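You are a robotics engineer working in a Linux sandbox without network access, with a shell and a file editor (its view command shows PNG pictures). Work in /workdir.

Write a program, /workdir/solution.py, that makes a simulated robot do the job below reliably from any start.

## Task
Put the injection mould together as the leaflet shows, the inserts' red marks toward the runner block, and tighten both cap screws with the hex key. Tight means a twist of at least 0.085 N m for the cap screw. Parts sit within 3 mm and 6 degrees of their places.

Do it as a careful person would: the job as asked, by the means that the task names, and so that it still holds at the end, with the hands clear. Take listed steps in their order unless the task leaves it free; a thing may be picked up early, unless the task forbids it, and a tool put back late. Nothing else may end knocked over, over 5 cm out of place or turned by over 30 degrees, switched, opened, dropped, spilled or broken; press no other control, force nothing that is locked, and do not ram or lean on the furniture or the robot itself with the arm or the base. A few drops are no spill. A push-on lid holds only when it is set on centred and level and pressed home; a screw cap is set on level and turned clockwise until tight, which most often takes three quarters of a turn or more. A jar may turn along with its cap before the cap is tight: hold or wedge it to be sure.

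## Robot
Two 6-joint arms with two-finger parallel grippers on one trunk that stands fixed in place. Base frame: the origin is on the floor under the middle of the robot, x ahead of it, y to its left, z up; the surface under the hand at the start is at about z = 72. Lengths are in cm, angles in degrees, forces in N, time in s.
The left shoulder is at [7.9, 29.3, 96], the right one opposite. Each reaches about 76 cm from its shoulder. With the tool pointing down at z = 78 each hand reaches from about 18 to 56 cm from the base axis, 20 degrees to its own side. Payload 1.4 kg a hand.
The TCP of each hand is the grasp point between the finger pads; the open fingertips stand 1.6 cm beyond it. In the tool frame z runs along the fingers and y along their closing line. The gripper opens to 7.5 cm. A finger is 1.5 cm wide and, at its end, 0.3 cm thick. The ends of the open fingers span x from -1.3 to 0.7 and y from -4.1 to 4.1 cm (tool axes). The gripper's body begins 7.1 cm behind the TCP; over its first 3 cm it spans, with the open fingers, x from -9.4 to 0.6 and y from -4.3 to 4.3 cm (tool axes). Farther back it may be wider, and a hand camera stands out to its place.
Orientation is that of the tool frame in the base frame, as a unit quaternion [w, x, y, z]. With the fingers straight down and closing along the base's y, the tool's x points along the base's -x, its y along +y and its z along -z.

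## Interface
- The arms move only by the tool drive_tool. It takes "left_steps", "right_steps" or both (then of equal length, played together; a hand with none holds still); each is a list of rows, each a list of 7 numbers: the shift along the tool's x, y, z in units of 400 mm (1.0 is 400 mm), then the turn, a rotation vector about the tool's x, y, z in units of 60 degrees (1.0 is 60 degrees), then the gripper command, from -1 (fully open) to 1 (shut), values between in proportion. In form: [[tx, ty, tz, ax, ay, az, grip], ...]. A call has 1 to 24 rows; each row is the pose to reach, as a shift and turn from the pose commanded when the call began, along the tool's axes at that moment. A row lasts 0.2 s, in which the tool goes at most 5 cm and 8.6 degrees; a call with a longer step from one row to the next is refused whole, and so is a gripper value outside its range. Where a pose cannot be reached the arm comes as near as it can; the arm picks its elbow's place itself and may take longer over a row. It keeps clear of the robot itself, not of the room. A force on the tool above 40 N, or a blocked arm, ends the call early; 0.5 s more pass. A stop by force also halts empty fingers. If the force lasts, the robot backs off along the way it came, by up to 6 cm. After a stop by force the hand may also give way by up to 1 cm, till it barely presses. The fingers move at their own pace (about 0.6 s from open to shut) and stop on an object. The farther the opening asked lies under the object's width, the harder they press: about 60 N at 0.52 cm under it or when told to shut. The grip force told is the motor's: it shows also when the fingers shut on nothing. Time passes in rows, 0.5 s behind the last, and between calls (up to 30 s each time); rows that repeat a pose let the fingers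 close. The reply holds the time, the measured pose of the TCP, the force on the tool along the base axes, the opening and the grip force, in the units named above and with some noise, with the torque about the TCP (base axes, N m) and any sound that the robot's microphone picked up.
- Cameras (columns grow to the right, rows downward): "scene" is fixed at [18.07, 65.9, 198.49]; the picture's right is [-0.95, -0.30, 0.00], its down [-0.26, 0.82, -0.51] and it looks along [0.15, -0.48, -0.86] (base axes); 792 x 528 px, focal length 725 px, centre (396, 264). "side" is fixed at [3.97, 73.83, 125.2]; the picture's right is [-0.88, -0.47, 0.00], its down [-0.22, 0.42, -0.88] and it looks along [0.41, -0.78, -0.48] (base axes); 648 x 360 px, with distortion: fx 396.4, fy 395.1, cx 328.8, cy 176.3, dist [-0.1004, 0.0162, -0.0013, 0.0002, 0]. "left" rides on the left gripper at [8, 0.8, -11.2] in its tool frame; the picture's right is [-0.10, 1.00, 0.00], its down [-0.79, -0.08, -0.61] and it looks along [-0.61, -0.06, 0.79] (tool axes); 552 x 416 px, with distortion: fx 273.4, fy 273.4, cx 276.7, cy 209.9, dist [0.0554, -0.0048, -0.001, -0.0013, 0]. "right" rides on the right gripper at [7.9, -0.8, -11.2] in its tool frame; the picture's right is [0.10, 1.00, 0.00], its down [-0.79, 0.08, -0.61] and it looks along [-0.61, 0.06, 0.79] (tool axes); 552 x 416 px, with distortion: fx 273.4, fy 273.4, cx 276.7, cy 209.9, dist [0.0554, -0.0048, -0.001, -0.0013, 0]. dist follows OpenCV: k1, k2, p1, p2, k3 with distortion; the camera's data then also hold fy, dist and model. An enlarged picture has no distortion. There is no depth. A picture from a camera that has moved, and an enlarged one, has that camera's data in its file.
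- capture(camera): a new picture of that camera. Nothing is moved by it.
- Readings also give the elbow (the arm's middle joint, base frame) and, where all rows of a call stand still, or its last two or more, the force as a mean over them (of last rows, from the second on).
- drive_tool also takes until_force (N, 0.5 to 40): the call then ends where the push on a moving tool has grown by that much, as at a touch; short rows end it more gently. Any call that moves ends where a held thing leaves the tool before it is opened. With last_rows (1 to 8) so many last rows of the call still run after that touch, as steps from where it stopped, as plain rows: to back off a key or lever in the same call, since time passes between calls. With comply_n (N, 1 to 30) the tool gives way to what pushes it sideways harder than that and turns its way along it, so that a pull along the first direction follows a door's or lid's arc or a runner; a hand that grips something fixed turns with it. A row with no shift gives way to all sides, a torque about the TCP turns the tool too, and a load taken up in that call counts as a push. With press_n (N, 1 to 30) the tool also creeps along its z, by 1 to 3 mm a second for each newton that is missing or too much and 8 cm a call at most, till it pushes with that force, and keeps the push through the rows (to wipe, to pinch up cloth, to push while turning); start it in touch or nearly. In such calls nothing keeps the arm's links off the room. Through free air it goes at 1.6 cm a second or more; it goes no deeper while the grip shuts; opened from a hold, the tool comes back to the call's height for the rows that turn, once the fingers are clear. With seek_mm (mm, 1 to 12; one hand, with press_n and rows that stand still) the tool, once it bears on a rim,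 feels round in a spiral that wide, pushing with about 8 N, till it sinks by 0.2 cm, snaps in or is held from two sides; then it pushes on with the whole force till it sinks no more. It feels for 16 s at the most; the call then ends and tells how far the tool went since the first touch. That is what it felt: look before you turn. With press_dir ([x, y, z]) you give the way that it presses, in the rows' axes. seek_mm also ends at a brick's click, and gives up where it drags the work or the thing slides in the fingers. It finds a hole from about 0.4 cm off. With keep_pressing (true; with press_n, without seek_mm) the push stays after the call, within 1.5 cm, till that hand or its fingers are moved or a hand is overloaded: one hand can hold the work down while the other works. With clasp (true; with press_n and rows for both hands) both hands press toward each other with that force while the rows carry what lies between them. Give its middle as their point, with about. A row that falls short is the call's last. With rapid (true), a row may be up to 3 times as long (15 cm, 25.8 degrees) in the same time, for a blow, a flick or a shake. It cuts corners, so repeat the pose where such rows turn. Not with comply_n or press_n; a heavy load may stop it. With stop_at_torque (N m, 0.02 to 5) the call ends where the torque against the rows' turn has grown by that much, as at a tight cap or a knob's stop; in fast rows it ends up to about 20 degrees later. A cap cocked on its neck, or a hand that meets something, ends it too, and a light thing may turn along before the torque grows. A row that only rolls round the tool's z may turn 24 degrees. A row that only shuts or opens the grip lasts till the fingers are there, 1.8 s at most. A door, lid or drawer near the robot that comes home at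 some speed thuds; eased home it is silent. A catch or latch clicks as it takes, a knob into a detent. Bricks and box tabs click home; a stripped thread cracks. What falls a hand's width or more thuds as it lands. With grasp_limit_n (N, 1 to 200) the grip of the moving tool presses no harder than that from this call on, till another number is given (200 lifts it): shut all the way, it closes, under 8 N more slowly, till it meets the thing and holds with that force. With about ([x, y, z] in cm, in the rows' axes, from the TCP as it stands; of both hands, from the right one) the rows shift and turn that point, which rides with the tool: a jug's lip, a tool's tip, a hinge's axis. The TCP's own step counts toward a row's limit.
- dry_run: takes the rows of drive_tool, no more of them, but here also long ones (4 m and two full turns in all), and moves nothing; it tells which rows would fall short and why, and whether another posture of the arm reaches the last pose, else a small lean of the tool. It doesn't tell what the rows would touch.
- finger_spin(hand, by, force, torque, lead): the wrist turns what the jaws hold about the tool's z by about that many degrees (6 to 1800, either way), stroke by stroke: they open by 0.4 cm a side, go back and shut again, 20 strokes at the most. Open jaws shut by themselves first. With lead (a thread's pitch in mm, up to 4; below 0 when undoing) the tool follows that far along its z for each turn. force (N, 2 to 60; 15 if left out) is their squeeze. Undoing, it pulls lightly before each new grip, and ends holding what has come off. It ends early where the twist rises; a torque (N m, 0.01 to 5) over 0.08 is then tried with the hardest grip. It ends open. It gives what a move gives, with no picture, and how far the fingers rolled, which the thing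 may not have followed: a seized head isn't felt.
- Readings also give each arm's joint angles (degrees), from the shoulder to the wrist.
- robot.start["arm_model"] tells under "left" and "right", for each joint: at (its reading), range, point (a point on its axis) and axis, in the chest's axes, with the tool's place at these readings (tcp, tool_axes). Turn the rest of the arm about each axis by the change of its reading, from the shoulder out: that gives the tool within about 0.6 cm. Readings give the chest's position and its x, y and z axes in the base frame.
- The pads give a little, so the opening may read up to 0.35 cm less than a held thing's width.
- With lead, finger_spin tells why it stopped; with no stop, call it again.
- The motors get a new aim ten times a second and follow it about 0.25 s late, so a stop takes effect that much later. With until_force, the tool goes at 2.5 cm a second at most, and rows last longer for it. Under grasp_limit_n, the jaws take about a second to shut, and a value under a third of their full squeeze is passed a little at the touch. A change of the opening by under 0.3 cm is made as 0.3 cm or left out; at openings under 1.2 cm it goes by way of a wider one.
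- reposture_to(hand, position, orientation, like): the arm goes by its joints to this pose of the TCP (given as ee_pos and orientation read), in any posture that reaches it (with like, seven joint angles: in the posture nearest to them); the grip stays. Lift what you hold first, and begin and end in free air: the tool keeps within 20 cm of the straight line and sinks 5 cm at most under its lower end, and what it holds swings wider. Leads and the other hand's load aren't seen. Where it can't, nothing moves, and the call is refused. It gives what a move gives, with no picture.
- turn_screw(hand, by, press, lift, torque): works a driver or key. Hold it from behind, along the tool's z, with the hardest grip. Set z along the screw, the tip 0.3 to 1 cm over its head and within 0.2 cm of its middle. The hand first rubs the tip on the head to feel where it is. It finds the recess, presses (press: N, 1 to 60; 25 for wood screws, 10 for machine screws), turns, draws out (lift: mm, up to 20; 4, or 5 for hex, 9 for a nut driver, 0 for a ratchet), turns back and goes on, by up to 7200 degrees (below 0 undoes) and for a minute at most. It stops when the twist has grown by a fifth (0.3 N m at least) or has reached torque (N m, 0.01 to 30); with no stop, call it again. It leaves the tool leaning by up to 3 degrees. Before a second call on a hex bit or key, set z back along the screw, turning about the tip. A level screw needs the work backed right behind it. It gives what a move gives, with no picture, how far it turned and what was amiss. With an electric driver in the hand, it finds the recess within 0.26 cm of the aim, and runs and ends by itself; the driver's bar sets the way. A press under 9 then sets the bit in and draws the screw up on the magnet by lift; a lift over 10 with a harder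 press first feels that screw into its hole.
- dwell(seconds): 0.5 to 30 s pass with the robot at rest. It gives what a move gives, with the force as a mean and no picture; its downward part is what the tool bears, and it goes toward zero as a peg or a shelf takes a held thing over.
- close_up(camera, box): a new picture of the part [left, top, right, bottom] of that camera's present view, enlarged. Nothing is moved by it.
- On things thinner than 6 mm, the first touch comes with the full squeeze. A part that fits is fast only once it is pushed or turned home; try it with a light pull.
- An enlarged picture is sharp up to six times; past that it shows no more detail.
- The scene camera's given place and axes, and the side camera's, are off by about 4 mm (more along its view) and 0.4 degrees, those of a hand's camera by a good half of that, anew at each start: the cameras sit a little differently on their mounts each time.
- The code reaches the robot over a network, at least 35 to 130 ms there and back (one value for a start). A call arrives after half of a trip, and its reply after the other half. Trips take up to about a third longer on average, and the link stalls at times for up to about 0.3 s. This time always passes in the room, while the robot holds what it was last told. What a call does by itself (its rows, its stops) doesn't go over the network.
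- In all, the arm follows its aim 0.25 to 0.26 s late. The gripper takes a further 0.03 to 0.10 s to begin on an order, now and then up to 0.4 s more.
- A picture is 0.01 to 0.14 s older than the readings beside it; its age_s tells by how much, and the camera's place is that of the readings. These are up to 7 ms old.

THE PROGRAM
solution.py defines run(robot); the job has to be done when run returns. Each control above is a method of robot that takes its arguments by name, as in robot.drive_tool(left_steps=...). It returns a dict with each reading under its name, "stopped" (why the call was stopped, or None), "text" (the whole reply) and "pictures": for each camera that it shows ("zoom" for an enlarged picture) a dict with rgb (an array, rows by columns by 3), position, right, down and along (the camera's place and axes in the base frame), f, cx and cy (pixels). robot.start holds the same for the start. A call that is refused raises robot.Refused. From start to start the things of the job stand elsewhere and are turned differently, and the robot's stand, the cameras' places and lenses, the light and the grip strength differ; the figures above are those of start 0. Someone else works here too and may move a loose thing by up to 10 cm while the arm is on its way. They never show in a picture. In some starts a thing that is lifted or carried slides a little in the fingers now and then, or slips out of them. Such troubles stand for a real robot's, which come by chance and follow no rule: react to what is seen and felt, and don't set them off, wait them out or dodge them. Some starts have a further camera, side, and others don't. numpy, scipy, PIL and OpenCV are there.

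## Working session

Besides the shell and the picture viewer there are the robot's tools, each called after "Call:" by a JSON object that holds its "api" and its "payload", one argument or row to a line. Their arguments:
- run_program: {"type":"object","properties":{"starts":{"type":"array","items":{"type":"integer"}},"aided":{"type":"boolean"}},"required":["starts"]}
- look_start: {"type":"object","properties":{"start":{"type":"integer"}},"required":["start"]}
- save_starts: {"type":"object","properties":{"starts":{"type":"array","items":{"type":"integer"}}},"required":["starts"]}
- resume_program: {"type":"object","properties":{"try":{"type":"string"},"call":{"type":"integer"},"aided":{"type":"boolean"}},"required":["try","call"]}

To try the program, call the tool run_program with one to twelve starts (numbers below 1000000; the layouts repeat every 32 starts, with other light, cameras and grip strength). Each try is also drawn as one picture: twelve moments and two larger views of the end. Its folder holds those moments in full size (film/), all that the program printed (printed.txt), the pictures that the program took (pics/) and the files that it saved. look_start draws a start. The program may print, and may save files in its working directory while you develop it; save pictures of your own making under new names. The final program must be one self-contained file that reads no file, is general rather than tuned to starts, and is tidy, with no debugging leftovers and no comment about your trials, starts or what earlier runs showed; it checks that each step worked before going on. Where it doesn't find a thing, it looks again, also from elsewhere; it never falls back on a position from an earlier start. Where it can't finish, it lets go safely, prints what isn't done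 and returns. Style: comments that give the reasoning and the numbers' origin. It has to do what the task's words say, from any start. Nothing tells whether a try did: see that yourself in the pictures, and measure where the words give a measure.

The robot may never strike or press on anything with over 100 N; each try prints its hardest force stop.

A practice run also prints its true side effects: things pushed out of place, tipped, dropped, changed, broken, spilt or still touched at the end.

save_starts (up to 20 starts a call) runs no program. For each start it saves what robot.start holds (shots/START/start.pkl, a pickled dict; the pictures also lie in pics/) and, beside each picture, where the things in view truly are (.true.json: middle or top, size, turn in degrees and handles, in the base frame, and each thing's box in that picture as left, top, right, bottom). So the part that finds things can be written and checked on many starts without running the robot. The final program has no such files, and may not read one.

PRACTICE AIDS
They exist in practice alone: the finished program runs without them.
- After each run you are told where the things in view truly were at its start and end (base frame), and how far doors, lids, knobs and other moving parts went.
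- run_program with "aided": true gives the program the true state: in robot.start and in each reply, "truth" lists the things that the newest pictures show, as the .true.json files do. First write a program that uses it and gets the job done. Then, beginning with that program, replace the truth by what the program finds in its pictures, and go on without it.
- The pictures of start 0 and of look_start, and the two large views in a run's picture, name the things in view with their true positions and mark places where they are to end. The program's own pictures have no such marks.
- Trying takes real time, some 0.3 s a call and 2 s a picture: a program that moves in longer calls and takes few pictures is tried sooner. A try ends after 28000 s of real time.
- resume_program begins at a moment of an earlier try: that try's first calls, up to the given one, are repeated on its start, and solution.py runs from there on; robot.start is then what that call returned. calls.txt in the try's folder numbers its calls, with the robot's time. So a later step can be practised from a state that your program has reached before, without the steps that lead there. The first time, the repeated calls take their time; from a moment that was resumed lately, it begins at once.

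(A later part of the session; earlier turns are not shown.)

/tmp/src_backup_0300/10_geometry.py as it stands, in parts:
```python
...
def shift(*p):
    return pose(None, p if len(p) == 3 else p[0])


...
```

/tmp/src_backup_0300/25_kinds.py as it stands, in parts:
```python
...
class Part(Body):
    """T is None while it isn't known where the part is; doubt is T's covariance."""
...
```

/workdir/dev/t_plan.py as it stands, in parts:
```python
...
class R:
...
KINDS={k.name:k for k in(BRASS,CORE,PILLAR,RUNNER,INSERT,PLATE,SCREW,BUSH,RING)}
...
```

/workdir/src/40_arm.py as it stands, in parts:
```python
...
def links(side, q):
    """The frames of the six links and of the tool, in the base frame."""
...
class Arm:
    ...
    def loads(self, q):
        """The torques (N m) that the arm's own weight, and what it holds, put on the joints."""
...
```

Call:
{"api": "run_program", "payload": {
  "starts": [1,3,7,15,21,23,26,27],
  "aided": true
}}

```text
start 1: the program ran to its end; ended at 2560 s after 1955 calls; force stops 0; side effects: none; picture: runs/039_start1/film.png
truly, at the start (base frame, cm): guide pillar middle [54.0, 14.5, 76.0], turned -90.0 degrees; guide pillar middle [54.0, 10.0, 76.0], turned -90.0 degrees; guide pillar middle [54.0, 5.5, 76.0], turned -90.0 degrees; guide pillar middle [54.0, 1.0, 76.0], turned -90.0 degrees; brass sprue pin middle [46.5, 0.6, 74.9], turned -90.0 degrees; runner block middle [33.7, -7.0, 74.0], turned -153.0 degrees; cavity insert middle [35.1, 9.6, 74.0], turned 145.0 degrees; cavity insert middle [27.6, -17.6, 73.8], turned -120.0 degrees; core pin middle [38.3, 19.7, 73.3], turned -116.0 degrees; core pin middle [63.3, 17.4, 73.3], turned 161.0 degrees; core pin middle [48.4, -4.3, 74.1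], turned 13.0 degrees; core pin middle [37.3, -9.5, 74.1], turned 10.0 degrees; mould plate middle [58.7, -59.8, 73.5], turned -33.0 degrees; sprue bush middle [37.0, -55.0, 75.4], turned -90.0 degrees; locating ring middle [48.6, -74.8, 72.5], turned -170.0 degrees; cap screw middle [52.6, -40.1, 73.2], turned -52.0 degrees
truly, at the end (base frame, cm): guide pillar middle [42.9, -15.5, 76.2], turned -120.0 degrees; guide pillar middle [42.9, -33.4, 76.2], turned 105.0 degrees; guide pillar middle [46.0, -15.4, 76.2], turned -105.0 degrees; guide pillar middle [46.1, -33.5, 76.2], turned -120.0 degrees; runner block middle [44.5, -24.5, 75.6], turned 90.0 degrees; cavity insert middle [44.5, -28.1, 75.6], turned -90.0 degrees; cavity insert middle [44.5, -20.9, 75.6], turned 90.0 degrees; core pin middle [43.6, -28.8, 76.7], turned -171.0 degrees; core pin middle [43.6, -20.2, 76.7], turned 88.0 degrees; core pin middle [45.3, -28.8, 76.7], turned -92.0 degrees; core pin middle [45.3, -20.2, 76.7], turned -94.0 degrees; mould plate middle [67.8, -64.4, 73.2], turned -33.0 degrees; sprue bush middle [37.0, -55.0, 75.4], turned -90.0 degrees; locating ring middle [48.6, -74.8, 72.5], turned -170.0 degrees; cap screw middle [52.6, -40.1, 73.2], turned -52.0 degrees; cap screw middle [30.8, -51.5, 73.2], turned -123.0 degrees
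 ['cap screw off [-21.78 -11.4    0.  ] tilt 85/85 yaw 0', "the left hand doesn't get to its place", 'the right arm is caught on something', 'the right arm is caught on something', 'the right arm is caught on something', 'the right arm is caught on something', 'the right arm is caught on something', 'the right arm is caught on something', 'no mould plate is to be found', 'Not done: fitting a mould plate; fitting a cap screw; fitting a cap sc'] 19

start 3: the program ran to its end; ended at 484 s after 426 calls; force stops 0; side effects: none; picture: runs/039_start3/film.png
truly, at the start (base frame, cm): guide pillar middle [49.0, 24.5, 76.0], turned -90.0 degrees; guide pillar middle [49.0, 20.0, 76.0], turned -90.0 degrees; guide pillar middle [49.0, 15.5, 76.0], turned -90.0 degrees; guide pillar middle [49.0, 11.0, 76.0], turned -90.0 degrees; brass sprue pin middle [41.5, 10.6, 74.9], turned -90.0 degrees; runner block middle [52.6, -5.9, 74.0], turned 141.0 degrees; cavity insert middle [30.1, 35.8, 73.2], turned -29.0 degrees; cavity insert middle [29.0, -7.7, 74.0], turned 62.0 degrees; core pin middle [58.2, 23.5, 72.4], turned 110.0 degrees; core pin middle [50.6, 0.5, 74.1], turned -119.0 degrees; core pin middle [34.3, 26.1, 74.1], turned -32.0 degrees; core pin middle [53.2, 16.6, 74.1], turned -101.0 degrees; mould plate middle [50.0, -41.5, 73.5], turned -88.0 degrees; sprue bush middle [32.0, -45.0, 75.4], turned -90.0 degrees; locating ring middle [27.3, -55.4, 73.3], turned 178.0 degrees; cap screw middle [25.8, -29.8, 73.2], turned 12.0 degrees
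truly, at the end (base frame, cm): guide pillar middle [49.0, 24.5, 76.0], turned -90.0 degrees; guide pillar middle [49.0, 20.0, 76.0], turned -90.0 degrees; guide pillar middle [49.0, 15.5, 76.0], turned -90.0 degrees; guide pillar middle [49.0, 11.0, 76.0], turned -90.0 degrees; brass sprue pin middle [39.5, -14.5, 75.0], turned -45.0 degrees; runner block middle [39.5, -14.5, 75.6], turned 90.0 degrees; cavity insert middle [39.5, -18.1, 75.6], turned -90.0 degrees; cavity insert middle [29.0, -7.7, 74.0], turned 62.0 degrees; core pin middle [58.2, 23.5, 72.4], turned 110.0 degrees; core pin middle [50.6, 0.5, 74.1], turned -119.0 degrees; core pin middle [34.3, 26.1, 74.1], turned -32.0 degrees; core pin middle [53.2, 16.6, 74.1], turned -101.0 degrees; mould plate middle [50.0, -41.5, 73.5], turned -88.0 degrees; sprue bush middle [32.0, -45.0, 75.4], turned -90.0 degrees; locating ring middle [27.3, -55.4, 73.3], turned 178.0 degrees; cap screw middle [25.8, -29.8, 73.2], turned 12.0 degrees
 ['cavity insert off [-0.01 -0.01  0.  ] tilt 180/0 yaw -90', 'cap screw off [ 21.19 -24.65   0.03] tilt 85/85 yaw 0', 'the cavity insert is out of reach', 'Not done: fitting a cavity insert; fitting a core pin; fitting a core '] 4

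start 7: the program ran to its end; ended at 388 s after 280 calls; force stops 0; side effects: none; picture: runs/039_start7/film.png
truly, at the start (base frame, cm): guide pillar middle [54.0, 34.5, 76.0], turned -90.0 degrees; guide pillar middle [54.0, 30.0, 76.0], turned -90.0 degrees; guide pillar middle [54.0, 25.5, 76.0], turned -90.0 degrees; guide pillar middle [54.0, 21.0, 76.0], turned -90.0 degrees; brass sprue pin middle [46.5, 20.6, 74.9], turned -90.0 degrees; runner block middle [34.8, 13.8, 74.0], turned 134.0 degrees; cavity insert middle [43.7, 12.5, 74.0], turned -160.0 degrees; cavity insert middle [53.7, 6.3, 74.0], turned 168.0 degrees; core pin middle [61.2, 33.2, 74.1], turned 39.0 degrees; core pin middle [32.1, 26.2, 74.1], turned 14.0 degrees; core pin middle [48.0, 42.2, 73.3], turned 55.0 degrees; core pin middle [55.8, 41.5, 73.3], turned 19.0 degrees; mould plate middle [55.0, -42.1, 73.5], turned -107.0 degrees; sprue bush middle [37.0, -35.0, 75.4], turned -90.0 degrees; locating ring middle [32.4, -36.5, 73.3], turned -158.0 degrees; cap screw middle [49.4, -23.0, 73.2], turned -90.0 degrees
truly, at the end (base frame, cm): guide pillar middle [54.0, 34.5, 76.0], turned -90.0 degrees; guide pillar middle [54.0, 30.0, 76.0], turned -90.0 degrees; guide pillar middle [54.0, 25.5, 76.0], turned -90.0 degrees; brass sprue pin middle [44.5, -4.5, 75.0], turned -166.0 degrees; runner block middle [34.8, 13.8, 74.0], turned 134.0 degrees; cavity insert middle [43.7, 12.5, 74.0], turned -160.0 degrees; cavity insert middle [53.7, 6.3, 74.0], turned 168.0 degrees; core pin middle [61.2, 33.2, 74.1], turned 39.0 degrees; core pin middle [32.1, 26.2, 74.1], turned 14.0 degrees; core pin middle [48.0, 42.2, 73.3], turned 55.0 degrees; core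 pin middle [55.8, 41.5, 73.3], turned 19.0 degrees; mould plate middle [55.0, -42.1, 73.5], turned -107.0 degrees; sprue bush middle [37.0, -35.0, 75.4], turned -90.0 degrees; locating ring middle [32.4, -36.5, 73.3], turned -158.0 degrees; cap screw middle [49.4, -23.0, 73.2], turned -90.0 degrees; cap screw middle [30.5, -22.7, 73.2], turned -177.0 degrees
 ['runner block off [-1.52 -0.26  0.  ] tilt 180/0 yaw 0', 'cavity insert off [-1.03 -0.47  0.  ] tilt 0/0 yaw 5', 'core pin off [-1.3  -0.62 -0.1 ] tilt 0/0 yaw 0', 'cap screw off [-26.2   14.82  -0.8 ] tilt 85/85 yaw 0', 'the runner block is out of reach', 'Not done: fitting a runner block; fitting a cavity insert; fitting a c'] 6

start 15: the program ran to its end; ended at 1832 s after 1563 calls; force stops 1, the hardest at 40 N; side effects: none; picture: runs/039_start15/film.png
truly, at the start (base frame, cm): guide pillar middle [54.0, 19.5, 76.0], turned -90.0 degrees; guide pillar middle [54.0, 15.0, 76.0], turned -90.0 degrees; guide pillar middle [54.0, 10.5, 76.0], turned -90.0 degrees; guide pillar middle [54.0, 6.0, 76.0], turned -90.0 degrees; brass sprue pin middle [46.5, 5.6, 74.9], turned -90.0 degrees; runner block middle [63.7, 18.8, 73.1], turned 13.0 degrees; cavity insert middle [31.4, -4.8, 74.0], turned 147.0 degrees; cavity insert middle [55.0, -12.5, 74.0], turned 145.0 degrees; core pin middle [28.2, 13.3, 73.3], turned -178.0 degrees; core pin middle [64.6, 6.5, 73.3], turned 163.0 degrees; core pin middle [64.2, 4.3, 73.3], turned 10.0 degrees; core pin middle [41.3, 24.0, 73.3], turned -94.0 degrees; mould plate middle [55.0, -46.5, 73.5], turned -88.0 degrees; sprue bush middle [37.0, -50.0, 75.4], turned -90.0 degrees; locating ring middle [42.0, -39.0, 73.3], turned 29.0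 degrees; cap screw middle [46.0, -61.7, 73.2], turned -84.0 degrees
truly, at the end (base frame, cm): guide pillar middle [54.0, 19.5, 76.0], turned -90.0 degrees; guide pillar middle [35.3, -0.1, 75.6], turned 165.0 degrees; guide pillar middle [46.1, -10.5, 76.2], turned -90.0 degrees; guide pillar middle [46.1, -28.5, 76.2], turned -150.0 degrees; brass sprue pin middle [44.5, -19.5, 75.0], turned 75.0 degrees; runner block middle [44.5, -19.5, 75.6], turned 90.0 degrees; cavity insert middle [44.4, -23.1, 75.6], turned -90.0 degrees; cavity insert middle [44.5, -15.9, 75.6], turned 90.0 degrees; core pin middle [45.3, -23.8, 76.7], turned 33.0 degrees; core pin middle [43.6, -23.8, 76.7], turned 136.0 degrees; core pin middle [43.6, -15.2, 76.7], turned -77.0 degrees; core pin middle [45.3, -15.2, 76.7], turned 114.0 degrees; mould plate middle [55.0, -46.5, 73.5], turned -88.0 degrees; sprue bush middle [37.0, -50.0, 75.4], turned -90.0 degrees; locating ring middle [42.0, -39.0, 73.3], turned 29.0 degrees; cap screw middle [46.0, -61.7, 73.2], turned -84.0 degrees
 ['cap screw off [-11.11  24.64   0.  ] tilt 85/85 yaw 0', "the core pin doesn't go in", "the core pin isn't where it was", "the core pin isn't where it was", "the guide pillar didn't stay as it was laid", 'the left arm is caught on something', 'the left arm is caught on something', 'the left arm is caught on something', 'no guide pillar is to be found', 'Not done: fitting a guide pillar; fitting a guide pillar; fitting a mo'] 2958

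start 21: the program ran to its end; ended at 2324 s after 2083 calls; force stops 0; side effects: none; picture: runs/039_start21/film.png
truly, at the start (base frame, cm): guide pillar middle [59.0, 29.5, 76.0], turned -90.0 degrees; guide pillar middle [59.0, 25.0, 76.0], turned -90.0 degrees; guide pillar middle [59.0, 20.5, 76.0], turned -90.0 degrees; guide pillar middle [59.0, 16.0, 76.0], turned -90.0 degrees; brass sprue pin middle [51.5, 15.6, 74.9], turned -90.0 degrees; runner block middle [44.8, 29.0, 74.0], turned -105.0 degrees; cavity insert middle [37.2, 39.4, 73.2], turned -47.0 degrees; cavity insert middle [65.6, 30.5, 74.0], turned 78.0 degrees; core pin middle [62.9, 11.3, 74.1], turned 27.0 degrees; core pin middle [38.3, 4.6, 74.1], turned -4.0 degrees; core pin middle [47.0, 14.7, 74.1], turned -14.0 degrees; core pin middle [51.5, 37.9, 73.3], turned 58.0 degrees; mould plate middle [58.7, -39.3, 73.5], turned -102.0 degrees; sprue bush middle [42.0, -40.0, 75.4], turned -90.0 degrees; locating ring middle [72.4, -35.9, 72.5], turned -52.0 degrees; mould bolster middle [49.5, -9.5, 74.2], turned -90.0 degrees
truly, at the end (base frame, cm): guide pillar middle [51.1, -0.5, 76.2], turned 91.0 degrees; guide pillar middle [51.1, -18.5, 76.2], turned 60.0 degrees; guide pillar middle [47.9, -0.5, 76.2], turned 134.0 degrees; guide pillar middle [47.9, -18.5, 76.2], turned 59.0 degrees; brass sprue pin middle [49.4, -9.5, 75.0], turned -45.0 degrees; runner block middle [49.5, -9.5, 75.6], turned -90.0 degrees; cavity insert middle [49.5, -13.1, 75.6], turned -90.0 degrees; cavity insert middle [49.5, -5.9, 75.6], turned 90.0 degrees; core pin middle [48.6, -13.8, 76.7], turned 14.0 degrees; core pin middle [50.3, -13.9, 76.7], turned -19.0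 degrees; core pin middle [48.6, -5.1, 76.7], turned -103.0 degrees; core pin middle [50.3, -5.2, 76.7], turned 104.0 degrees; mould plate middle [62.2, -40.3, 73.5], turned -102.0 degrees; sprue bush middle [42.0, -40.0, 75.4], turned -90.0 degrees; locating ring middle [72.4, -35.9, 72.5], turned -52.0 degrees; cap screw middle [44.6, -51.8, 73.1], turned -76.0 degrees
 ["the left hand doesn't get to its place", 'the left arm is caught on something', "the right hand doesn't get to its place", "the guide pillar isn't held as it should be", "the guide pillar didn't stay as it was laid", "the guide pillar isn't held as it should be", 'the right arm is caught on something', 'the right arm is caught on something', 'the mould plate is out of reach', 'Not done: fitting a mould plate; fitting a cap screw; fitting a cap sc'] 12

start 23: the program ran to its end; ended at 2631 s after 1921 calls; force stops 0; side effects: none; picture: runs/039_start23/film.png
truly, at the start (base frame, cm): guide pillar middle [49.0, 34.5, 76.0], turned -90.0 degrees; guide pillar middle [49.0, 30.0, 76.0], turned -90.0 degrees; guide pillar middle [49.0, 25.5, 76.0], turned -90.0 degrees; guide pillar middle [49.0, 21.0, 76.0], turned -90.0 degrees; brass sprue pin middle [41.5, 20.6, 74.9], turned -90.0 degrees; runner block middle [26.5, -1.8, 74.0], turned -100.0 degrees; cavity insert middle [55.4, 26.3, 74.0], turned -3.0 degrees; cavity insert middle [58.4, 43.6, 73.2], turned -132.0 degrees; core pin middle [44.9, 38.2, 74.1], turned -124.0 degrees; core pin middle [48.2, 6.8, 74.1], turned 128.0 degrees; core pin middle [37.6, 20.0, 74.1], turned 27.0 degrees; core pin middle [26.6, 25.6, 74.1], turned 15.0 degrees; mould plate middle [49.6, -43.4, 73.5], turned -2.0 degrees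; sprue bush middle [32.0, -35.0, 75.4], turned -90.0 degrees; locating ring middle [25.4, -38.2, 73.3], turned 176.0 degrees; cap screw middle [39.6, -20.9, 73.2], turned 50.0 degrees
truly, at the end (base frame, cm): guide pillar middle [38.0, 4.6, 76.2], turned -178.0 degrees; guide pillar middle [37.9, -13.4, 76.2], turned 152.0 degrees; guide pillar middle [41.2, 4.5, 76.2], turned -115.0 degrees; guide pillar middle [41.1, -13.4, 76.2], turned 165.0 degrees; runner block middle [39.5, -4.5, 75.6], turned -90.0 degrees; cavity insert middle [39.5, -8.1, 75.6], turned -90.0 degrees; cavity insert middle [39.5, -0.8, 75.6], turned 90.0 degrees; core pin middle [38.6, -8.8, 76.7], turned -106.0 degrees; core pin middle [40.3, -8.8, 76.7], turned -91.0 degrees; mould plate middle [39.5, -4.5, 77.5], turned 90.0 degrees; sprue bush middle [39.5, -4.5, 78.2], turned 17.0 degrees; locating ring middle [39.5, -4.6, 78.7], turned -18.0 degrees; cap screw middle [39.5, -11.4, 76.9], turned 138.0 degrees; cap screw middle [39.5, 2.6, 76.9], turned 111.0 degrees; hex key middle [40.2, -33.4, 74.4], turned -89.0 degrees; mould bolster middle [39.5, -4.4, 74.2], turned -90.0 degrees
 ['cap screw off [ 2.96 -0.37  0.  ] tilt 85/85 yaw 0', 'the right arm is caught on something', 'the left arm is caught on something', "the cap screw isn't where it was", "the cap screw isn't where it was", "the cap screw isn't where it was", "the cap screw isn't where it was", 'the cap screw has slipped out of the fingers', "the fingers didn't close on the locating ring", 'The mould is together, and both cap screws are tight.'] 12

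start 26: the program ran to its end; ended at 6048 s after 4500 calls; force stops 0; side effects: none; picture: runs/039_start26/film.png
truly, at the start (base frame, cm): guide pillar middle [54.0, 29.5, 76.0], turned -90.0 degrees; guide pillar middle [54.0, 25.0, 76.0], turned -90.0 degrees; guide pillar middle [54.0, 20.5, 76.0], turned -90.0 degrees; guide pillar middle [54.0, 16.0, 76.0], turned -90.0 degrees; brass sprue pin middle [46.5, 15.6, 74.9], turned -90.0 degrees; runner block middle [35.5, 38.1, 73.2], turned 159.0 degrees; cavity insert middle [27.6, 16.0, 73.8], turned -150.0 degrees; cavity insert middle [42.2, 40.6, 73.2], turned 165.0 degrees; core pin middle [52.5, 32.2, 74.1], turned -77.0 degrees; core pin middle [43.8, 35.1, 72.4], turned 173.0 degrees; core pin middle [27.2, 28.4, 72.4], turned -90.0 degrees; core pin middle [63.4, 23.4, 73.3], turned -53.0 degrees; mould plate middle [59.0, -44.4, 73.5], turned 101.0 degrees; sprue bush middle [37.0, -40.0, 75.4], turned -90.0 degrees; locating ring middle [30.2, -28.9, 73.3], turned -67.0 degrees; cap screw middle [32.3, -46.1, 73.2], turned -86.0 degrees
truly, at the end (base frame, cm): guide pillar middle [46.0, -18.5, 76.2], turned -135.0 degrees; guide pillar middle [33.4, 1.6, 75.6], turned -57.0 degrees; guide pillar middle [46.1, -0.5, 76.2], turned -90.0 degrees; guide pillar middle [35.1, 9.7, 75.6], turned -105.0 degrees; runner block middle [44.5, -9.5, 75.6], turned 90.0 degrees; cavity insert middle [44.5, -5.9, 75.6], turned 90.0 degrees; cavity insert middle [44.5, -13.1, 75.6], turned -90.0 degrees; core pin middle [45.3, -13.9, 76.7], turned 99.0 degrees; core pin middle [43.6, -5.2, 76.7], turned -61.0 degrees; core pin middle [43.6, -13.8, 76.7], turned -84.0 degrees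; mould plate middle [59.0, -44.4, 73.5], turned 101.0 degrees; sprue bush middle [37.0, -40.0, 75.4], turned -90.0 degrees; locating ring middle [30.2, -28.9, 73.3], turned -67.0 degrees; cap screw middle [32.3, -46.1, 73.2], turned -86.0 degrees; cap screw middle [49.8, -50.5, 73.2], turned -162.0 degrees; leaflet middle [76.4, -9.2, 85.3], turned -82.0 degrees
CRASH File "/workdir/dev/rec.py", line 18, in g | assert s.n<s.most,'call limit' | AssertionError: call limit ['cap screw off [17.54 -4.47  0.01] tilt 85/85 yaw 0', "the guide pillar didn't stay as it was laid", "the guide pillar didn't stay as it was laid", "the guide pillar didn't stay as it was laid", 'the left arm is caught on something', "the guide pillar didn't stay as it was laid", 'the right arm is caught on something', 'the right arm is caught on something', 'the right arm is caught on something', 'the right arm is caught on something'] 90

start 27: the program ran to its end; ended at 2413 s after 1527 calls; force stops 0; side effects: none; picture: runs/039_start27/film.png
truly, at the start (base frame, cm): guide pillar middle [49.0, 14.5, 76.0], turned -90.0 degrees; guide pillar middle [49.0, 10.0, 76.0], turned -90.0 degrees; guide pillar middle [49.0, 5.5, 76.0], turned -90.0 degrees; guide pillar middle [49.0, 1.0, 76.0], turned -90.0 degrees; brass sprue pin middle [41.5, 0.6, 74.9], turned -90.0 degrees; runner block middle [25.0, 18.3, 74.0], turned -117.0 degrees; cavity insert middle [24.3, -4.8, 74.0], turned -135.0 degrees; cavity insert middle [28.2, -14.8, 74.0], turned -42.0 degrees; core pin middle [58.7, 8.1, 73.3], turned 9.0 degrees; core pin middle [38.9, 23.3, 73.3], turned 166.0 degrees; core pin middle [53.3, -17.8, 74.1], turned 59.0 degrees; core pin middle [56.3, 20.8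, 73.3], turned -51.0 degrees; mould plate middle [52.2, -60.3, 73.5], turned 92.0 degrees; sprue bush middle [32.0, -55.0, 75.4], turned -90.0 degrees; locating ring middle [36.0, -73.3, 72.5], turned 53.0 degrees; cap screw middle [29.7, -44.3, 73.2], turned -167.0 degrees
truly, at the end (base frame, cm): guide pillar middle [37.9, -15.5, 76.2], turned -105.0 degrees; guide pillar middle [37.9, -33.5, 76.2], turned -135.0 degrees; guide pillar middle [41.0, -15.5, 76.2], turned 76.0 degrees; guide pillar middle [41.0, -33.5, 76.2], turned -15.0 degrees; brass sprue pin middle [39.4, -24.5, 75.0], turned 9.0 degrees; runner block middle [39.5, -24.5, 75.6], turned -90.0 degrees; cavity insert middle [39.4, -28.1, 75.6], turned -90.0 degrees; cavity insert middle [39.4, -20.9, 75.6], turned 90.0 degrees; core pin middle [40.3, -20.2, 76.7], turned -157.0 degrees; core pin middle [38.6, -28.8, 76.7], turned 108.0 degrees; core pin middle [40.3, -28.9, 76.7], turned -16.0 degrees; core pin middle [38.6, -20.2, 76.7], turned -161.0 degrees; mould plate middle [66.2, -65.2, 72.7], turned 121.0 degrees; sprue bush middle [32.0, -55.0, 75.4], turned -90.0 degrees; locating ring middle [36.0, -73.3, 72.5], turned 53.0 degrees; cap screw middle [29.7, -44.2, 73.2], turned 121.0 degrees
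 ['cap screw off [ 13.81 -18.15   0.  ] tilt 85/85 yaw 0', 'no free way for the left arm', 'the right arm is caught on something', 'the right arm is caught on something', 'the right arm is caught on something', 'the right arm is caught on something', 'the right arm is caught on something', 'the right arm is caught on something', 'no mould plate is to be found', 'Not done: fitting a mould plate; fitting a cap screw; fitting a cap sc'] 45
```

```bash
cd /workdir; for i in 1 21 27; do echo == $i; grep -nE "=== STEP|PRINT|PLAN mould|STOP" runs/039_start$i/log.txt | tail -22 | cut -c1-170; done
```

```text
== 1
1445:PRINT the right arm is caught on something
1446:    STOP drive_tool stopped in row 23 (right hand): the force on the tool changed by as much as was asked; the commanded pose now lies on the row's line, as far alon
1476:PLAN mould plate [ 20.23 -38.36   0.54] [('right', 6, 48, (7.3999999999999995, 7.3999999999999995), array([-8., 27.,  0.]), ''), ('right', 0, 0, (7.3999999999999995,
1496:PRINT the right arm is caught on something
1526:PLAN mould plate [ 20.2  -38.38   0.53] [('right', 6, 48, (7.3999999999999995, 7.3999999999999995), array([-8., 27.,  0.]), ''), ('right', 0, 0, (7.3999999999999995,
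1542:    STOP drive_tool stopped in row 1 (right hand): the arm was blocked; the commanded pose is now the measured one
1544:PRINT the right arm is caught on something
1547:    STOP drive_tool stopped in row 1 (right hand): the arm was blocked; the commanded pose is now the measured one
1549:PRINT the right arm is caught on something
1550:    STOP drive_tool stopped in row 17 (right hand): the force on the tool changed by as much as was asked; the commanded pose now lies on the row's line, as far alon
1584:PLAN mould plate [ 20.48 -38.49   0.51] [('right', 6, 48, (7.3999999999999995, 7.3999999999999995), array([-8., 27.,  0.]), ''), ('right', 0, 0, (7.3999999999999995,
1596:PRINT the right arm is caught on something
1752:PLAN mould plate [ 20.55 -38.54   0.5 ] [('right', 6, 48, (7.3999999999999995, 7.3999999999999995), array([-8., 27.,  0.]), ''), ('right', 0, 0, (7.3999999999999995,
1758:PRINT the right arm is caught on something
1918:PLAN mould plate [ 20.45 -38.49   0.53] [('right', 5, 49, (7.3999999999999995, 7.3999999999999995), array([-11.,  13.,   0.]), 'skew'), ('right', 0, 0, (7.3999999999
1932:PRINT the right arm is caught on something
1935:PRINT the right arm is caught on something
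1936:    STOP drive_tool stopped in row 18 (right hand): the force on the tool changed by as much as was asked; the commanded pose now lies on the row's line, as far alon
2103:PRINT no free way for the left arm
2538:PRINT no free way for the left arm
2771:PRINT no mould plate is to be found
2773:PRINT Not done: fitting a mould plate; fitting a cap screw; fitting a cap screw; running the cap screws down; fitting a sprue bush; fitting a locating ring; tighteni
== 21
1942:PRINT the right hand doesn't get to its place
2028:=== STEP 7 fitting a core pin t 824.1 call 694 cpu 84
2102:=== STEP 8 fitting a core pin t 886.3 call 754 cpu 88
2143:=== STEP 9 fitting a guide pillar t 922.5 call 786 cpu 89
2179:PRINT the guide pillar isn't held as it should be
2192:PRINT the guide pillar didn't stay as it was laid
4147:=== STEP 10 fitting a guide pillar t 1871.2 call 1668 cpu 180
4223:=== STEP 11 fitting a guide pillar t 1941.3 call 1729 cpu 183
4264:PRINT the guide pillar isn't held as it should be
4339:=== STEP 12 fitting a guide pillar t 2055.3 call 1832 cpu 187
4772:=== STEP 13 fitting a mould plate t 2247.1 call 2024 cpu 205
4773:PLAN mould plate [  9.24 -29.82   0.7 ] [('right', 0, 7, (6.8, 7.3999999999999995), array([0., 0., 4.]), 'skew')]
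4791:PRINT the right arm is caught on something
4794:PRINT the right arm is caught on something
4795:    STOP drive_tool stopped in row 2 (right hand): the force on the tool changed by as much as was asked; the commanded pose now lies on the row's line, as far along
4824:PLAN mould plate [ 10.87 -30.43   0.7 ] [('right', 2, 18, (6.3, 7.3999999999999995), array([0., 0., 4.]), 'skew')]
4836:PRINT the right arm is caught on something
4839:PRINT the right arm is caught on something
4840:    STOP drive_tool stopped in row 1 (right hand): the force on the tool changed by as much as was asked; the commanded pose now lies on the row's line, as far along
4869:PLAN mould plate [ 12.71 -30.89   0.71] None
4870:PRINT the mould plate is out of reach
4872:PRINT Not done: fitting a mould plate; fitting a cap screw; fitting a cap screw; running the cap screws down; fitting a sprue bush; fitting a locating ring; tighteni
== 27
1918:PRINT the right arm is caught on something
1932:PRINT the left arm is caught on something
1949:PRINT the right arm is caught on something
1977:PRINT the right arm is caught on something
1993:PRINT the right arm is caught on something
1995:PRINT the right arm is caught on something
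2011:PRINT the right arm is caught on something
2061:PRINT the right arm is caught on something
2106:PRINT the right arm is caught on something
2108:PRINT the right arm is caught on something
2118:PRINT the right arm is caught on something
2146:PRINT the right arm is caught on something
2170:PRINT the right arm is caught on something
2182:PRINT the right arm is caught on something
2184:PRINT the right arm is caught on something
2186:PRINT the right arm is caught on something
2193:PRINT the robot refused drive_tool: row 1 steps farther than a row can; nothing moved
2194:PRINT the robot refused drive_tool: row 1 steps farther than a row can; nothing moved
2195:PRINT the robot refused drive_tool: row 1 steps farther than a row can; nothing moved
2196:PRINT the robot refused drive_tool: row 1 steps farther than a row can; nothing moved
2197:PRINT no mould plate is to be found
2198:PRINT Not done: fitting a mould plate; fitting a cap screw; fitting a cap screw; running the cap screws down; fitting a sprue bush; fitting a locating ring; tighteni
```

```bash
cd /workdir && L=runs/039_start1/log.txt; n=$(grep -n "=== STEP 13" $L | cut -d: -f1); sed -n "$n,+48p" $L | cut -c1-230; L=runs/039_start21/log.txt; sed -n 4772,4796p $L | cut -c1-200
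```

```text
=== STEP 13 fitting a mould plate t 790.2 call 681 cpu 56
PLAN mould plate [ 14.21 -35.34   0.71] [('right', 4, 40, (7.3999999999999995, 7.3999999999999995), array([-11.,  13.,   0.]), ''), ('right', 0, 0, (7.3999999999999995, 7.3999999999999995), array([0., 0., 4.]), '')]
> take mould plate
    follow 31 [ 77.69 -63.99  60.5   31.5   -3.6   -3.8 ] err [-0.52 -1.08  0.19  0.47 -0.01  0.5 ] tip [-0.16 -0.33  0.32]
    follow 19 [ -4.18  67.69 -52.31 -47.06  -2.31  -4.91] err [ 0.18 -0.59 -0.39  0.37  0.01  0.01] tip [0.31 0.05 0.77]
  look #605 right t=804.8 ok=True 119/119 [ 0.2  -0.05  0.12 -0.1   0.33  0.08]
  track #606 mould plate True 0.98/210 [0.08 0.11 0.06 0.4  0.09 0.13]
    follow 4 [-0.24  2.07  1.45 -3.64  0.05  0.18] err [ 0.11  0.12 -0.67  0.53 -0.06  0.22] tip [0.15 0.01 0.18]
  track #607 mould plate True 0.97/289 [ 0.12 -0.04  0.06  0.39 -0.02 -0.07]
    jerk [ 0.31 -0.57  0.  ] -> [ 0.09 -0.01 -0.03  0.38 -0.7   0.  ]
  track #608 mould plate True 0.98/315 [-0.08 -0.09  0.07  0.42 -0.09  0.06]
    follow 4 [-0.18  1.88  0.84 -3.05  0.6  -0.12] err [ 0.19  0.   -0.22 -0.13 -0.1  -0.08] tip [0.24 0.08 0.16]
  track #609 mould plate True 0.97/466 [-0.04 -0.11 -0.    0.43  0.07  0.06]
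    follow 1 [-0.33 -0.1   0.78 -0.35  0.35  0.13] err [ 0.25 -0.03 -0.56 -0.15 -0.25 -0.03] tip [ 0.42 -0.02  0.4 ]
  track #610 mould plate True 0.98/446 [ 0.09 -0.08  0.04  0.46  0.08 -0.07]
    follow 2 [-0.38 -0.23  1.55 -0.63  0.29  0.08] err [ 0.25  0.09 -0.34 -0.45 -0.1  -0.07] tip [0.4  0.06 0.21]
  track #611 mould plate True 0.97/465 [ 0.09 -0.07  0.04  0.43  0.1  -0.06]
    jerk [ 0.15 -0.52  0.  ] -> [ 0.05 -0.   -0.01 -0.01 -0.29 -0.  ]
  track #612 mould plate True 0.97/465 [-0.01 -0.1   0.04  0.45  0.01 -0.05]
    jerk [ 0.16 -0.37  0.  ] -> [ 0.09  0.06 -0.12  0.09 -0.1   0.  ]
  track #613 mould plate True 0.97/463 [-0.11 -0.11  0.02  0.41  0.03  0.12]
    follow 5 [ 0.03 -4.03 -0.54  4.57 -0.02 -0.02] err [-0.13 -1.97  0.07 -1.45  0.02  0.12] tip [ 0.86 -0.65  2.33]
PRINT the right arm is caught on something
> recover mould plate
    follow 5 [ 0.03 -2.96 -2.61  5.57 -0.02 -0.02] err [ 0.02 -1.7  -0.1  -1.49 -0.07  0.02] tip [ 0.77 -0.44  2.24]
PRINT the right arm is caught on something
    STOP drive_tool stopped in row 19 (right hand): the force on the tool changed by as much as was asked; the commanded pose now lies on the row's line, as far along as the tool got
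    TEXT 707 stopped in row 19 (right hand): the force on the tool changed by as much as was asked; the commanded pose now lies on the row's line, as far along as the tool got
    follow 26 [ -0.12  16.53   3.77 -20.31   0.09   0.08] err [-0.11 -7.62  1.25  4.93  0.01 -0.08] tip [ 0.4  -0.39  6.08]
    follow 5 [ 0.03 -3.92 -0.82  4.74 -0.02 -0.02] err [ 0.06 -0.14  0.35 -0.23  0.02 -0.08] tip [-0.01  0.1  -0.03]
  look #614 right t=832.6 ok=True 98/128 [ 0.11  0.01  0.02 -0.01  0.04 -0.04]
> search
    follow 7 [ -0.39 -17.41  15.09  14.73   2.35   1.98] err [ 0.03 -0.42  0.59 -0.55  0.05 -0.09] tip [0.   0.05 0.13]
  look #615 right t=836.3 ok=True 113/130 [-0.08  0.04 -0.01 -0.03  0.   -0.03]
  track #616 mould plate True 0.95/453 [ 0.09 -0.01  0.05 -0.23 -0.02  0.44]
  track #617 mould plate True 0.95/452 [-0.    0.01  0.01 -0.01 -0.    0.  ]
    certainty mould plate 0.95 match 0.95 [ 16.3  -36.62   0.75]
  track #618 mould plate True 0.95/455 [-0.01  0.07  0.05 -0.22 -0.03  0.44]
  track #619 mould plate True 0.95/455 [-0.    0.01  0.01 -0.    0.   -0.  ]
    certainty mould plate 0.95 match 0.95 [ 16.29 -36.62   0.75]
> second_look mould plate
    follow 9 [ -7.12  15.66 -31.04  21.38  20.62  31.44] err [ 0.11 -0.26  0.27 -0.04 -0.22 -0.24] tip [-0.01  0.09  0.09]
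  look #620 right t=840.4 ok=True 83/83 [ 0.05  0.17  0.05 -0.17  0.12  0.06]
  track #621 mould plate True 0.95/456 [-0.   -0.1  -0.05 -0.21  0.03 -0.1 ]
    certainty mould plate 0.95 match 0.95 [ 16.26 -36.61   0.78]
  track #622 mould plate True 0.92/456 [ 0.06 -0.02 -0.09 -0.09  0.03  0.04]
    certainty mould plate 0.92 match 0.92 [ 16.23 -36.51   0.74]
  track #623 mould plate False 0.08/414 [0. 0. 0. 0. 0. 0.]
  track #624 mould plate False 0.25/440 [0. 0. 0. 0. 0. 0.]
=== STEP 13 fitting a mould plate t 2247.1 call 2024 cpu 205
PLAN mould plate [  9.24 -29.82   0.7 ] [('right', 0, 7, (6.8, 7.3999999999999995), array([0., 0., 4.]), 'skew')]
> take mould plate
    follow 41 [ -69.23    8.06  -26.14   17.93   50.39 -185.85] err [ 0.21  0.01 -0.64  0.46  0.52  0.66] tip [0.14 0.31 0.32]
  look #3320 right t=2261.8 ok=True 132/139 [0.16 0.02 0.05 0.31 0.05 0.18]
  track #3321 mould plate True 1.00/241 [ 0.02  0.02 -0.08  0.3  -0.31 -0.08]
    follow 5 [-0.29  1.5   2.39 -3.73 -0.87 -0.45] err [ 0.29  0.14 -0.41  0.14 -0.22 -0.24] tip [0.15 0.18 0.04]
  track #3322 mould plate True 1.00/212 [-0.02  0.03 -0.09  0.33 -0.38 -0.06]
    jerk [ 0.21 -0.58  0.  ] -> [ 0.11 -0.03  0.02  0.08 -0.7   0.1 ]
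  track #3323 mould plate True 1.00/215 [-0.   -0.07 -0.08  0.32 -0.28  0.21]
    follow 3 [-0.26  1.3   1.04 -2.32  0.9   0.14] err [ 0.03  0.08 -0.48  0.29  0.09  0.05] tip [0.11 0.02 0.15]
  track #3324 mould plate True 1.00/215 [ 0.06  0.23 -0.13  0.28 -0.52 -0.23]
    follow 1 [-0.27 -0.05  0.74 -0.33 -0.07 -0.05] err [ 0.07  0.05 -0.83  0.34  0.07  0.05] tip [0.29 0.   0.33]
  track #3325 mould plate True 1.00/216 [-0.06  0.05 -0.11  0.3  -0.45  0.04]
    follow 2 [-0.06 -0.36  1.75 -1.02 -0.08 -0.02] err [ 0.11  0.22 -1.24  0.54  0.1   0.02] tip [0.38 0.03 0.37]
  track #3326 mould plate True 1.00/219 [-0.05  0.01 -0.07  0.28 -0.38  0.06]
    jerk [ 0.29 -0.   -0.  ] -> [ 0.08 -0.01  0.01  0.21 -0.01  0.  ]
  track #3327 mould plate True 1.00/217 [-0.01 -0.02 -0.07  0.31 -0.32  0.07]
    follow 5 [ 0.01 -3.04 -2.13  5.17 -0.   -0.01] err [ 0.12 -1.44 -1.15  0.44  0.11 -0.09] tip [ 0.82 -0.08  1.85]
PRINT the right arm is caught on something
> recover mould plate
    follow 5 [ 0.01 -1.31 -5.45  6.76 -0.   -0.01] err [ 0.02 -1.64 -0.95  0.26  0.01  0.01] tip [ 0.59 -0.14  1.96]
PRINT the right arm is caught on something
    STOP drive_tool stopped in row 2 (right hand): the force on the tool changed by as much as was asked; the commanded pose now lies on the row's line, as far along as the tool got
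    TEXT 2048 stopped in row 2 (right hand): the force on the tool changed by as much as was asked; the commanded pose now lies on the row's line, as far along as the tool got
```

```bash
cd /workdir && ./p - <<'E'
import sys;sys.path.insert(0,'dev')
from lib import *
for r in ['031_start0','023_start0','039_start23','039_start1','039_start27','039_start21']:
    try: M=pickle.load(open(f'runs/{r}/moves.pkl','rb'))
    except Exception as e: print(r,e);continue
    k=0
    for name,held,q,path,qe,_,ff in M:
        if held=='mould plate' and k<7:
            k+=1;side=1 if name=='left' else -1;d=links(side,qe)[-1][:3,3]-links(side,path[-1])[-1][:3,3]
            print(r,len(path),'q',qe.round(),'move',(path[-1]-q)[1:4].round(1),'err',(qe-path[-1])[1:5],'ff',ff[1:5],d)
E
grep -l "mould plate" runs/0[12]*/log.txt | head
```

```text
039_start23 5 q [-15.  66.  45.  71.  -0.  16.] move [-2.7 -2.7  5.4] err [-1.71 -0.15  0.67 -0.09] ff [-5.49 -2.13  3.17  0.93] [ 0.28 -0.09  1.42]
039_start23 5 q [-15.  64.  38.  79.  -0.  16.] move [-0.8 -6.4  7.2] err [-1.12 -0.6   0.88 -0.  ] ff [-5.49 -2.15  3.   -1.57] [ 0.1  -0.04  1.15]
039_start23 25 q [58. 49. 79. 55.  2. 35.] move [-14.2  40.8 -25.1] err [-0.43  0.15  0.91  0.42] ff [-5.09  0.18 -0.1   0.69] [-0.28 -0.23  0.3 ]
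039_start23 6 q [58. 52. 81. 49.  1. 35.] move [ 3.7  1.8 -6.3] err [-0.7  -0.06  0.67 -0.33] ff [-0.12  0.21 -0.24 -1.95] [ 0.05 -0.02  0.55]
039_start23 5 q [-57.  34. 104.  37.   1. -33.] move [-4.8 -1.4  6.2] err [-0.94 -0.14  0.51  0.1 ] ff [-4.14 -1.95  2.89  1.97] [ 0.12 -0.11  0.62]
039_start23 23 q [-51.  61.  43.  71.   1. -39.] move [ 27.6 -60.3  33.3] err [-0.75 -0.11  0.27  0.07] ff [-0.8  -2.18  2.78 -0.62] [-0.02 -0.14  0.67]
039_start23 3 q [-51.  61.  47.  67.  -0. -37.] move [ 0.1  3.4 -4.4] err [ 0.05 -0.24  0.61  0.19] ff [-0.27  0.02 -0.44 -0.71] [-0.14  0.09  0.08]
039_start1 5 q [-29.  60.  64.  14.  -3.  -5.] move [-4.  -0.5  4.6] err [-1.97  0.07 -1.45  0.02] ff [-6.61 -2.88 -3.   -1.38] [ 0.89 -0.65  2.29]
039_start1 5 q [-28.  55.  62.  18.  -3.  -5.] move [-3.  -2.6  5.6] err [-1.7  -0.1  -1.49 -0.07] ff [-6.68 -2.99 -3.41 -1.37] [ 0.8  -0.44  2.2 ]
039_start1 26 q [-29.  64.  67.   2.  -3.  -5.] move [ 16.5   3.8 -20.3] err [-7.62  1.25  4.93  0.01] ff [-0.97 -0.72 -8.04  1.05] [ 0.43 -0.36  6.05]
039_start1 5 q [-29.  61.  63.   8.  -3.  -5.] move [-4.3 -0.   4.3] err [-2.23 -0.28 -1.69  0.02] ff [-6.81 -2.98 -3.72 -1.31] [ 1.19 -0.72  2.98]
039_start1 5 q [-29.  57.  60.  11.  -3.  -5.] move [-3.1 -2.3  5.4] err [-1.76 -0.15 -1.53  0.02] ff [-6.89 -3.08 -4.11 -1.31] [ 0.86 -0.28  2.44]
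039_start1 26 q [-29.  68.  64.  -4.  -2.  -5.] move [ 17.1   2.3 -19.4] err [-6.05  1.85  2.8   0.28] ff [-1.03 -0.77 -8.66  1.09] [ 0.35 -0.31  4.6 ]
039_start1 5 q [-28.  66.  54.  10.  -6.  -4.] move [-4.2  0.1  4.1] err [-2.58  0.11 -2.1  -0.09] ff [-6.99 -0.83 -3.84 -1.6 ] [ 1.29 -0.56  3.32]
039_start27 5 q [-29.  65.  46.  51. -24. -56.] move [-2.9 -2.3  5.2] err [-1.7   0.07 -0.55 -0.08] ff [-6.17 -2.54 -0.14 -2.58] [ 0.54 -0.44  1.6 ]
039_start27 5 q [-29.  62.  41.  57. -24. -56.] move [-1.3 -5.5  6.8] err [-1.61  0.56 -0.49  0.03] ff [-6.19 -2.59 -0.35 -2.56] [ 0.22 -0.21  1.26]
039_start27 25 q [-30.  69.  52.  39. -24. -55.] move [ 12.2  10.8 -23. ] err [-5.77 -0.36  4.09  0.15] ff [-0.67 -0.37 -4.2   0.4 ] [ 0.67 -0.52  5.25]
039_start27 5 q [-26.  64.  53.  39. -35. -55.] move [-3.6 -1.2  4.8] err [-1.42 -0.48 -0.37 -0.08] ff [-6.28 -2.63 -0.91 -3.66] [ 0.74 -0.31  1.68]
039_start27 5 q [-26.  60.  49.  44. -35. -55.] move [-2.2 -3.7  6. ] err [-1.95  0.2  -0.81  0.02] ff [-6.33 -2.71 -1.25 -3.61] [ 0.55 -0.3   1.9 ]
039_start27 26 q [-26.  68.  58.  25. -35. -55.] move [ 14.5   6.7 -21.3] err [-6.35  1.17  3.2   0.02] ff [-0.76 -0.47 -5.42 -0.11] [ 0.58 -0.38  5.15]
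039_start27 5 q [-25.  70.  43.  39. -40. -54.] move [-3.5 -1.   4.6] err [-2.33  0.91 -1.54 -0.07] ff [-6.5  -2.69 -1.24 -4.07] [ 0.76 -0.37  2.04]
039_start21 5 q [-15.  64.  48.  59.   2. -87.] move [-3.  -2.1  5.2] err [-1.44 -1.15  0.44  0.11] ff [-6.   -2.47  0.36 -0.2 ] [ 0.8  -0.07  1.85]
039_start21 5 q [-15.  61.  42.  66.   2. -87.] move [-1.3 -5.5  6.8] err [-1.64 -0.95  0.26  0.01] ff [-6.04 -2.53  0.02 -0.21] [ 0.58 -0.14  1.96]
039_start21 26 q [-15.  60.  42.  66.   2. -87.] move [ 11.1  13.  -24.1] err [-11.73 -12.91  23.64  -0.2 ] ff [-0.59 -0.35 -3.56  2.97] [ 0.16 -0.18 15.58]
039_start21 5 q [-11.  69.  36.  65.  17.  88.] move [-2.2 -3.6  5.8] err [-1.61 -0.57 -0.1   0.  ] ff [-6.18 -2.51  0.14 -0.97] [ 0.77 -0.05  1.8 ]
039_start21 5 q [-11.  69.  25.  73.  17.  88.] move [  1.3 -10.5   9.2] err [-1.62 -0.29 -0.94 -0.  ] ff [-0.64 -2.56 -0.29 -0.97] [ 0.8  -0.18  1.76]
039_start21 26 q [-11.  69.  26.  72.  17.  88.] move [  7.5  19.5 -27. ] err [ -7.77 -19.5   26.36  -0.09] ff [-0.65 -0.37 -3.87  1.44] [ 0.23 -0.01 15.35]
runs/017_start0/log.txt
runs/018_start0/log.txt
runs/019_start0/log.txt
runs/019_start15/log.txt
runs/020_start0/log.txt
runs/020_start15/log.txt
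runs/021_start0/log.txt
runs/022_start0/log.txt
```

```bash
cd /workdir && cat > dev/fitw.py <<'E'
from lib import *
from t_plan import R,KINDS
import collections
rows=collections.defaultdict(list)
for f in glob.glob('/workdir/runs/0[3-9]*/moves.pkl'):
    if int(f.split('/')[-2][:3])<int(sys.argv[1]): continue
    i=f.split('start')[-1].split('/')[0];arms={n:Arm(R(0),n) for n in('left','right')}
    for name,held,q,path,qe,_,ff in pickle.load(open(f,'rb')):
        if np.abs(qe-path[-1]).max()>3.2 or (held is None and np.random.rand()<.8): continue
        a=arms[name];a.held=Part(KINDS[held]) if held in KINDS else None
        if a.held: a.grasp=shift(np.array([0,0,1.4])-a.held.kind.middle)
        own,h=a.loads(qe);h=h+0*own;d=np.sign(path[-1]-(path[-2] if len(path)>1 else q))*(np.abs(path[-1]-q)>1)
        rows[held].append(np.array([qe-path[-1],d,SOFTNESS*h,np.full(6,int(i))]))
for k,v in rows.items():
    v=np.array(v);s=f'{k} n={len(v)} '
    for j in(1,2,3):
        e,d,h=v[:,0,j],v[:,1,j],v[:,2,j]
        s+=f' | j{j} sag {np.abs(h).mean():.2f} '+' '.join(f'{w:+d}:{e[d==w].mean():.2f}±{e[d==w].std():.2f}' for w in(-1,1) if (d==w).sum())
    print(s)
v=np.array(rows[None])
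for i in np.unique(v[:,3,0]):
    w=v[v[:,3,0]==i];print(i,' | '.join(' '.join(f'{w[w[:,1,j]==s,0,j].mean():.2f}' for s in(-1,1)) for j in range(6)))
E
./p dev/fitw.py 39
```

```text
None n=609  | j1 sag 0.00 -1:-0.41±0.46 +1:-0.38±0.48 | j2 sag 0.00 -1:0.09±0.76 +1:-0.08±0.70 | j3 sag 0.00 -1:-0.01±0.61 +1:0.24±0.39
brass sprue pin n=30  | j1 sag 0.04 -1:0.14±0.34 +1:0.03±0.22 | j2 sag 0.02 -1:-0.06±0.47 +1:0.25±0.44 | j3 sag 0.02 -1:0.07±0.29 +1:-0.04±0.39
runner block n=33  | j1 sag 0.50 -1:0.04±0.38 +1:-0.08±0.28 | j2 sag 0.20 -1:-0.02±0.52 +1:0.31±0.27 | j3 sag 0.30 -1:-0.07±0.28 +1:-0.00±0.35
cavity insert n=68  | j1 sag 0.88 -1:-0.00±0.33 +1:0.08±0.30 | j2 sag 0.37 -1:0.22±0.41 +1:-0.03±0.74 | j3 sag 0.44 -1:0.15±0.40 +1:-0.10±0.41
core pin n=118  | j1 sag 0.03 -1:-0.02±0.29 +1:0.04±0.40 | j2 sag 0.01 -1:0.06±0.48 +1:0.13±0.48 | j3 sag 0.02 -1:-0.09±0.42 +1:-0.00±0.34
guide pillar n=116  | j1 sag 0.16 -1:0.10±0.35 +1:-0.01±0.41 | j2 sag 0.07 -1:0.02±0.69 +1:-0.06±0.67 | j3 sag 0.11 -1:-0.04±0.41 +1:0.06±0.40
mould plate n=38  | j1 sag 2.99 -1:-1.86±0.49 +1:-0.83±0.37 | j2 sag 1.34 -1:-0.28±0.58 +1:-0.18±0.29 | j3 sag 2.67 -1:0.39±0.36 +1:-0.64±1.01
cap screw n=20  | j1 sag 0.02 -1:-0.18±0.15 +1:-0.07±0.18 | j2 sag 0.01 -1:0.08±0.21 +1:0.04±0.36 | j3 sag 0.01 -1:0.17±0.36 +1:-0.08±0.21
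sprue bush n=3  | j1 sag 0.15 -1:0.00±0.00 +1:-0.35±0.05 | j2 sag 0.06 -1:-0.13±0.00 +1:0.74±0.00 | j3 sag 0.14 -1:-0.36±0.02 +1:-0.32±0.00
locating ring n=3  | j1 sag 0.23 -1:-0.13±0.00 +1:-0.40±0.15 | j2 sag 0.08 +1:0.64±0.00 | j3 sag 0.35 -1:-0.65±0.13 +1:0.02±0.00
hex key n=47  | j1 sag 0.00 -1:-0.31±0.31 +1:0.04±0.24 | j2 sag 0.00 -1:0.09±0.22 +1:0.18±0.22 | j3 sag 0.00 -1:-0.19±0.66 +1:-0.55±0.54
1.0 0.03 -0.09 | -0.38 -0.37 | 0.33 0.01 | -0.09 0.04 | -0.05 0.00 | 0.02 -0.09
3.0 0.14 -0.07 | 0.21 -0.24 | 0.04 0.01 | 0.00 -0.02 | -0.03 0.01 | 0.36 -0.07
7.0 0.02 -0.09 | -0.40 -0.66 | 0.30 -0.01 | -0.41 0.31 | 0.02 0.03 | -0.14 0.06
15.0 0.06 0.04 | -0.41 -0.38 | 0.16 0.01 | -0.29 0.25 | 0.19 -0.24 | -0.10 0.03
21.0 0.15 -0.06 | -0.29 -0.48 | -0.19 -0.02 | -0.19 0.38 | -0.01 0.01 | 0.07 -0.12
23.0 -0.03 -0.11 | -0.38 -0.25 | 0.13 0.23 | -0.22 0.12 | 0.03 0.08 | 0.26 0.09
26.0 0.05 0.04 | -0.59 -0.40 | 0.29 0.05 | 0.24 0.35 | 0.03 0.14 | 0.11 -0.13
27.0 0.39 0.43 | -0.31 -0.34 | -0.46 -1.00 | 0.11 0.23 | -0.37 -0.33 | -0.29 -0.11
```

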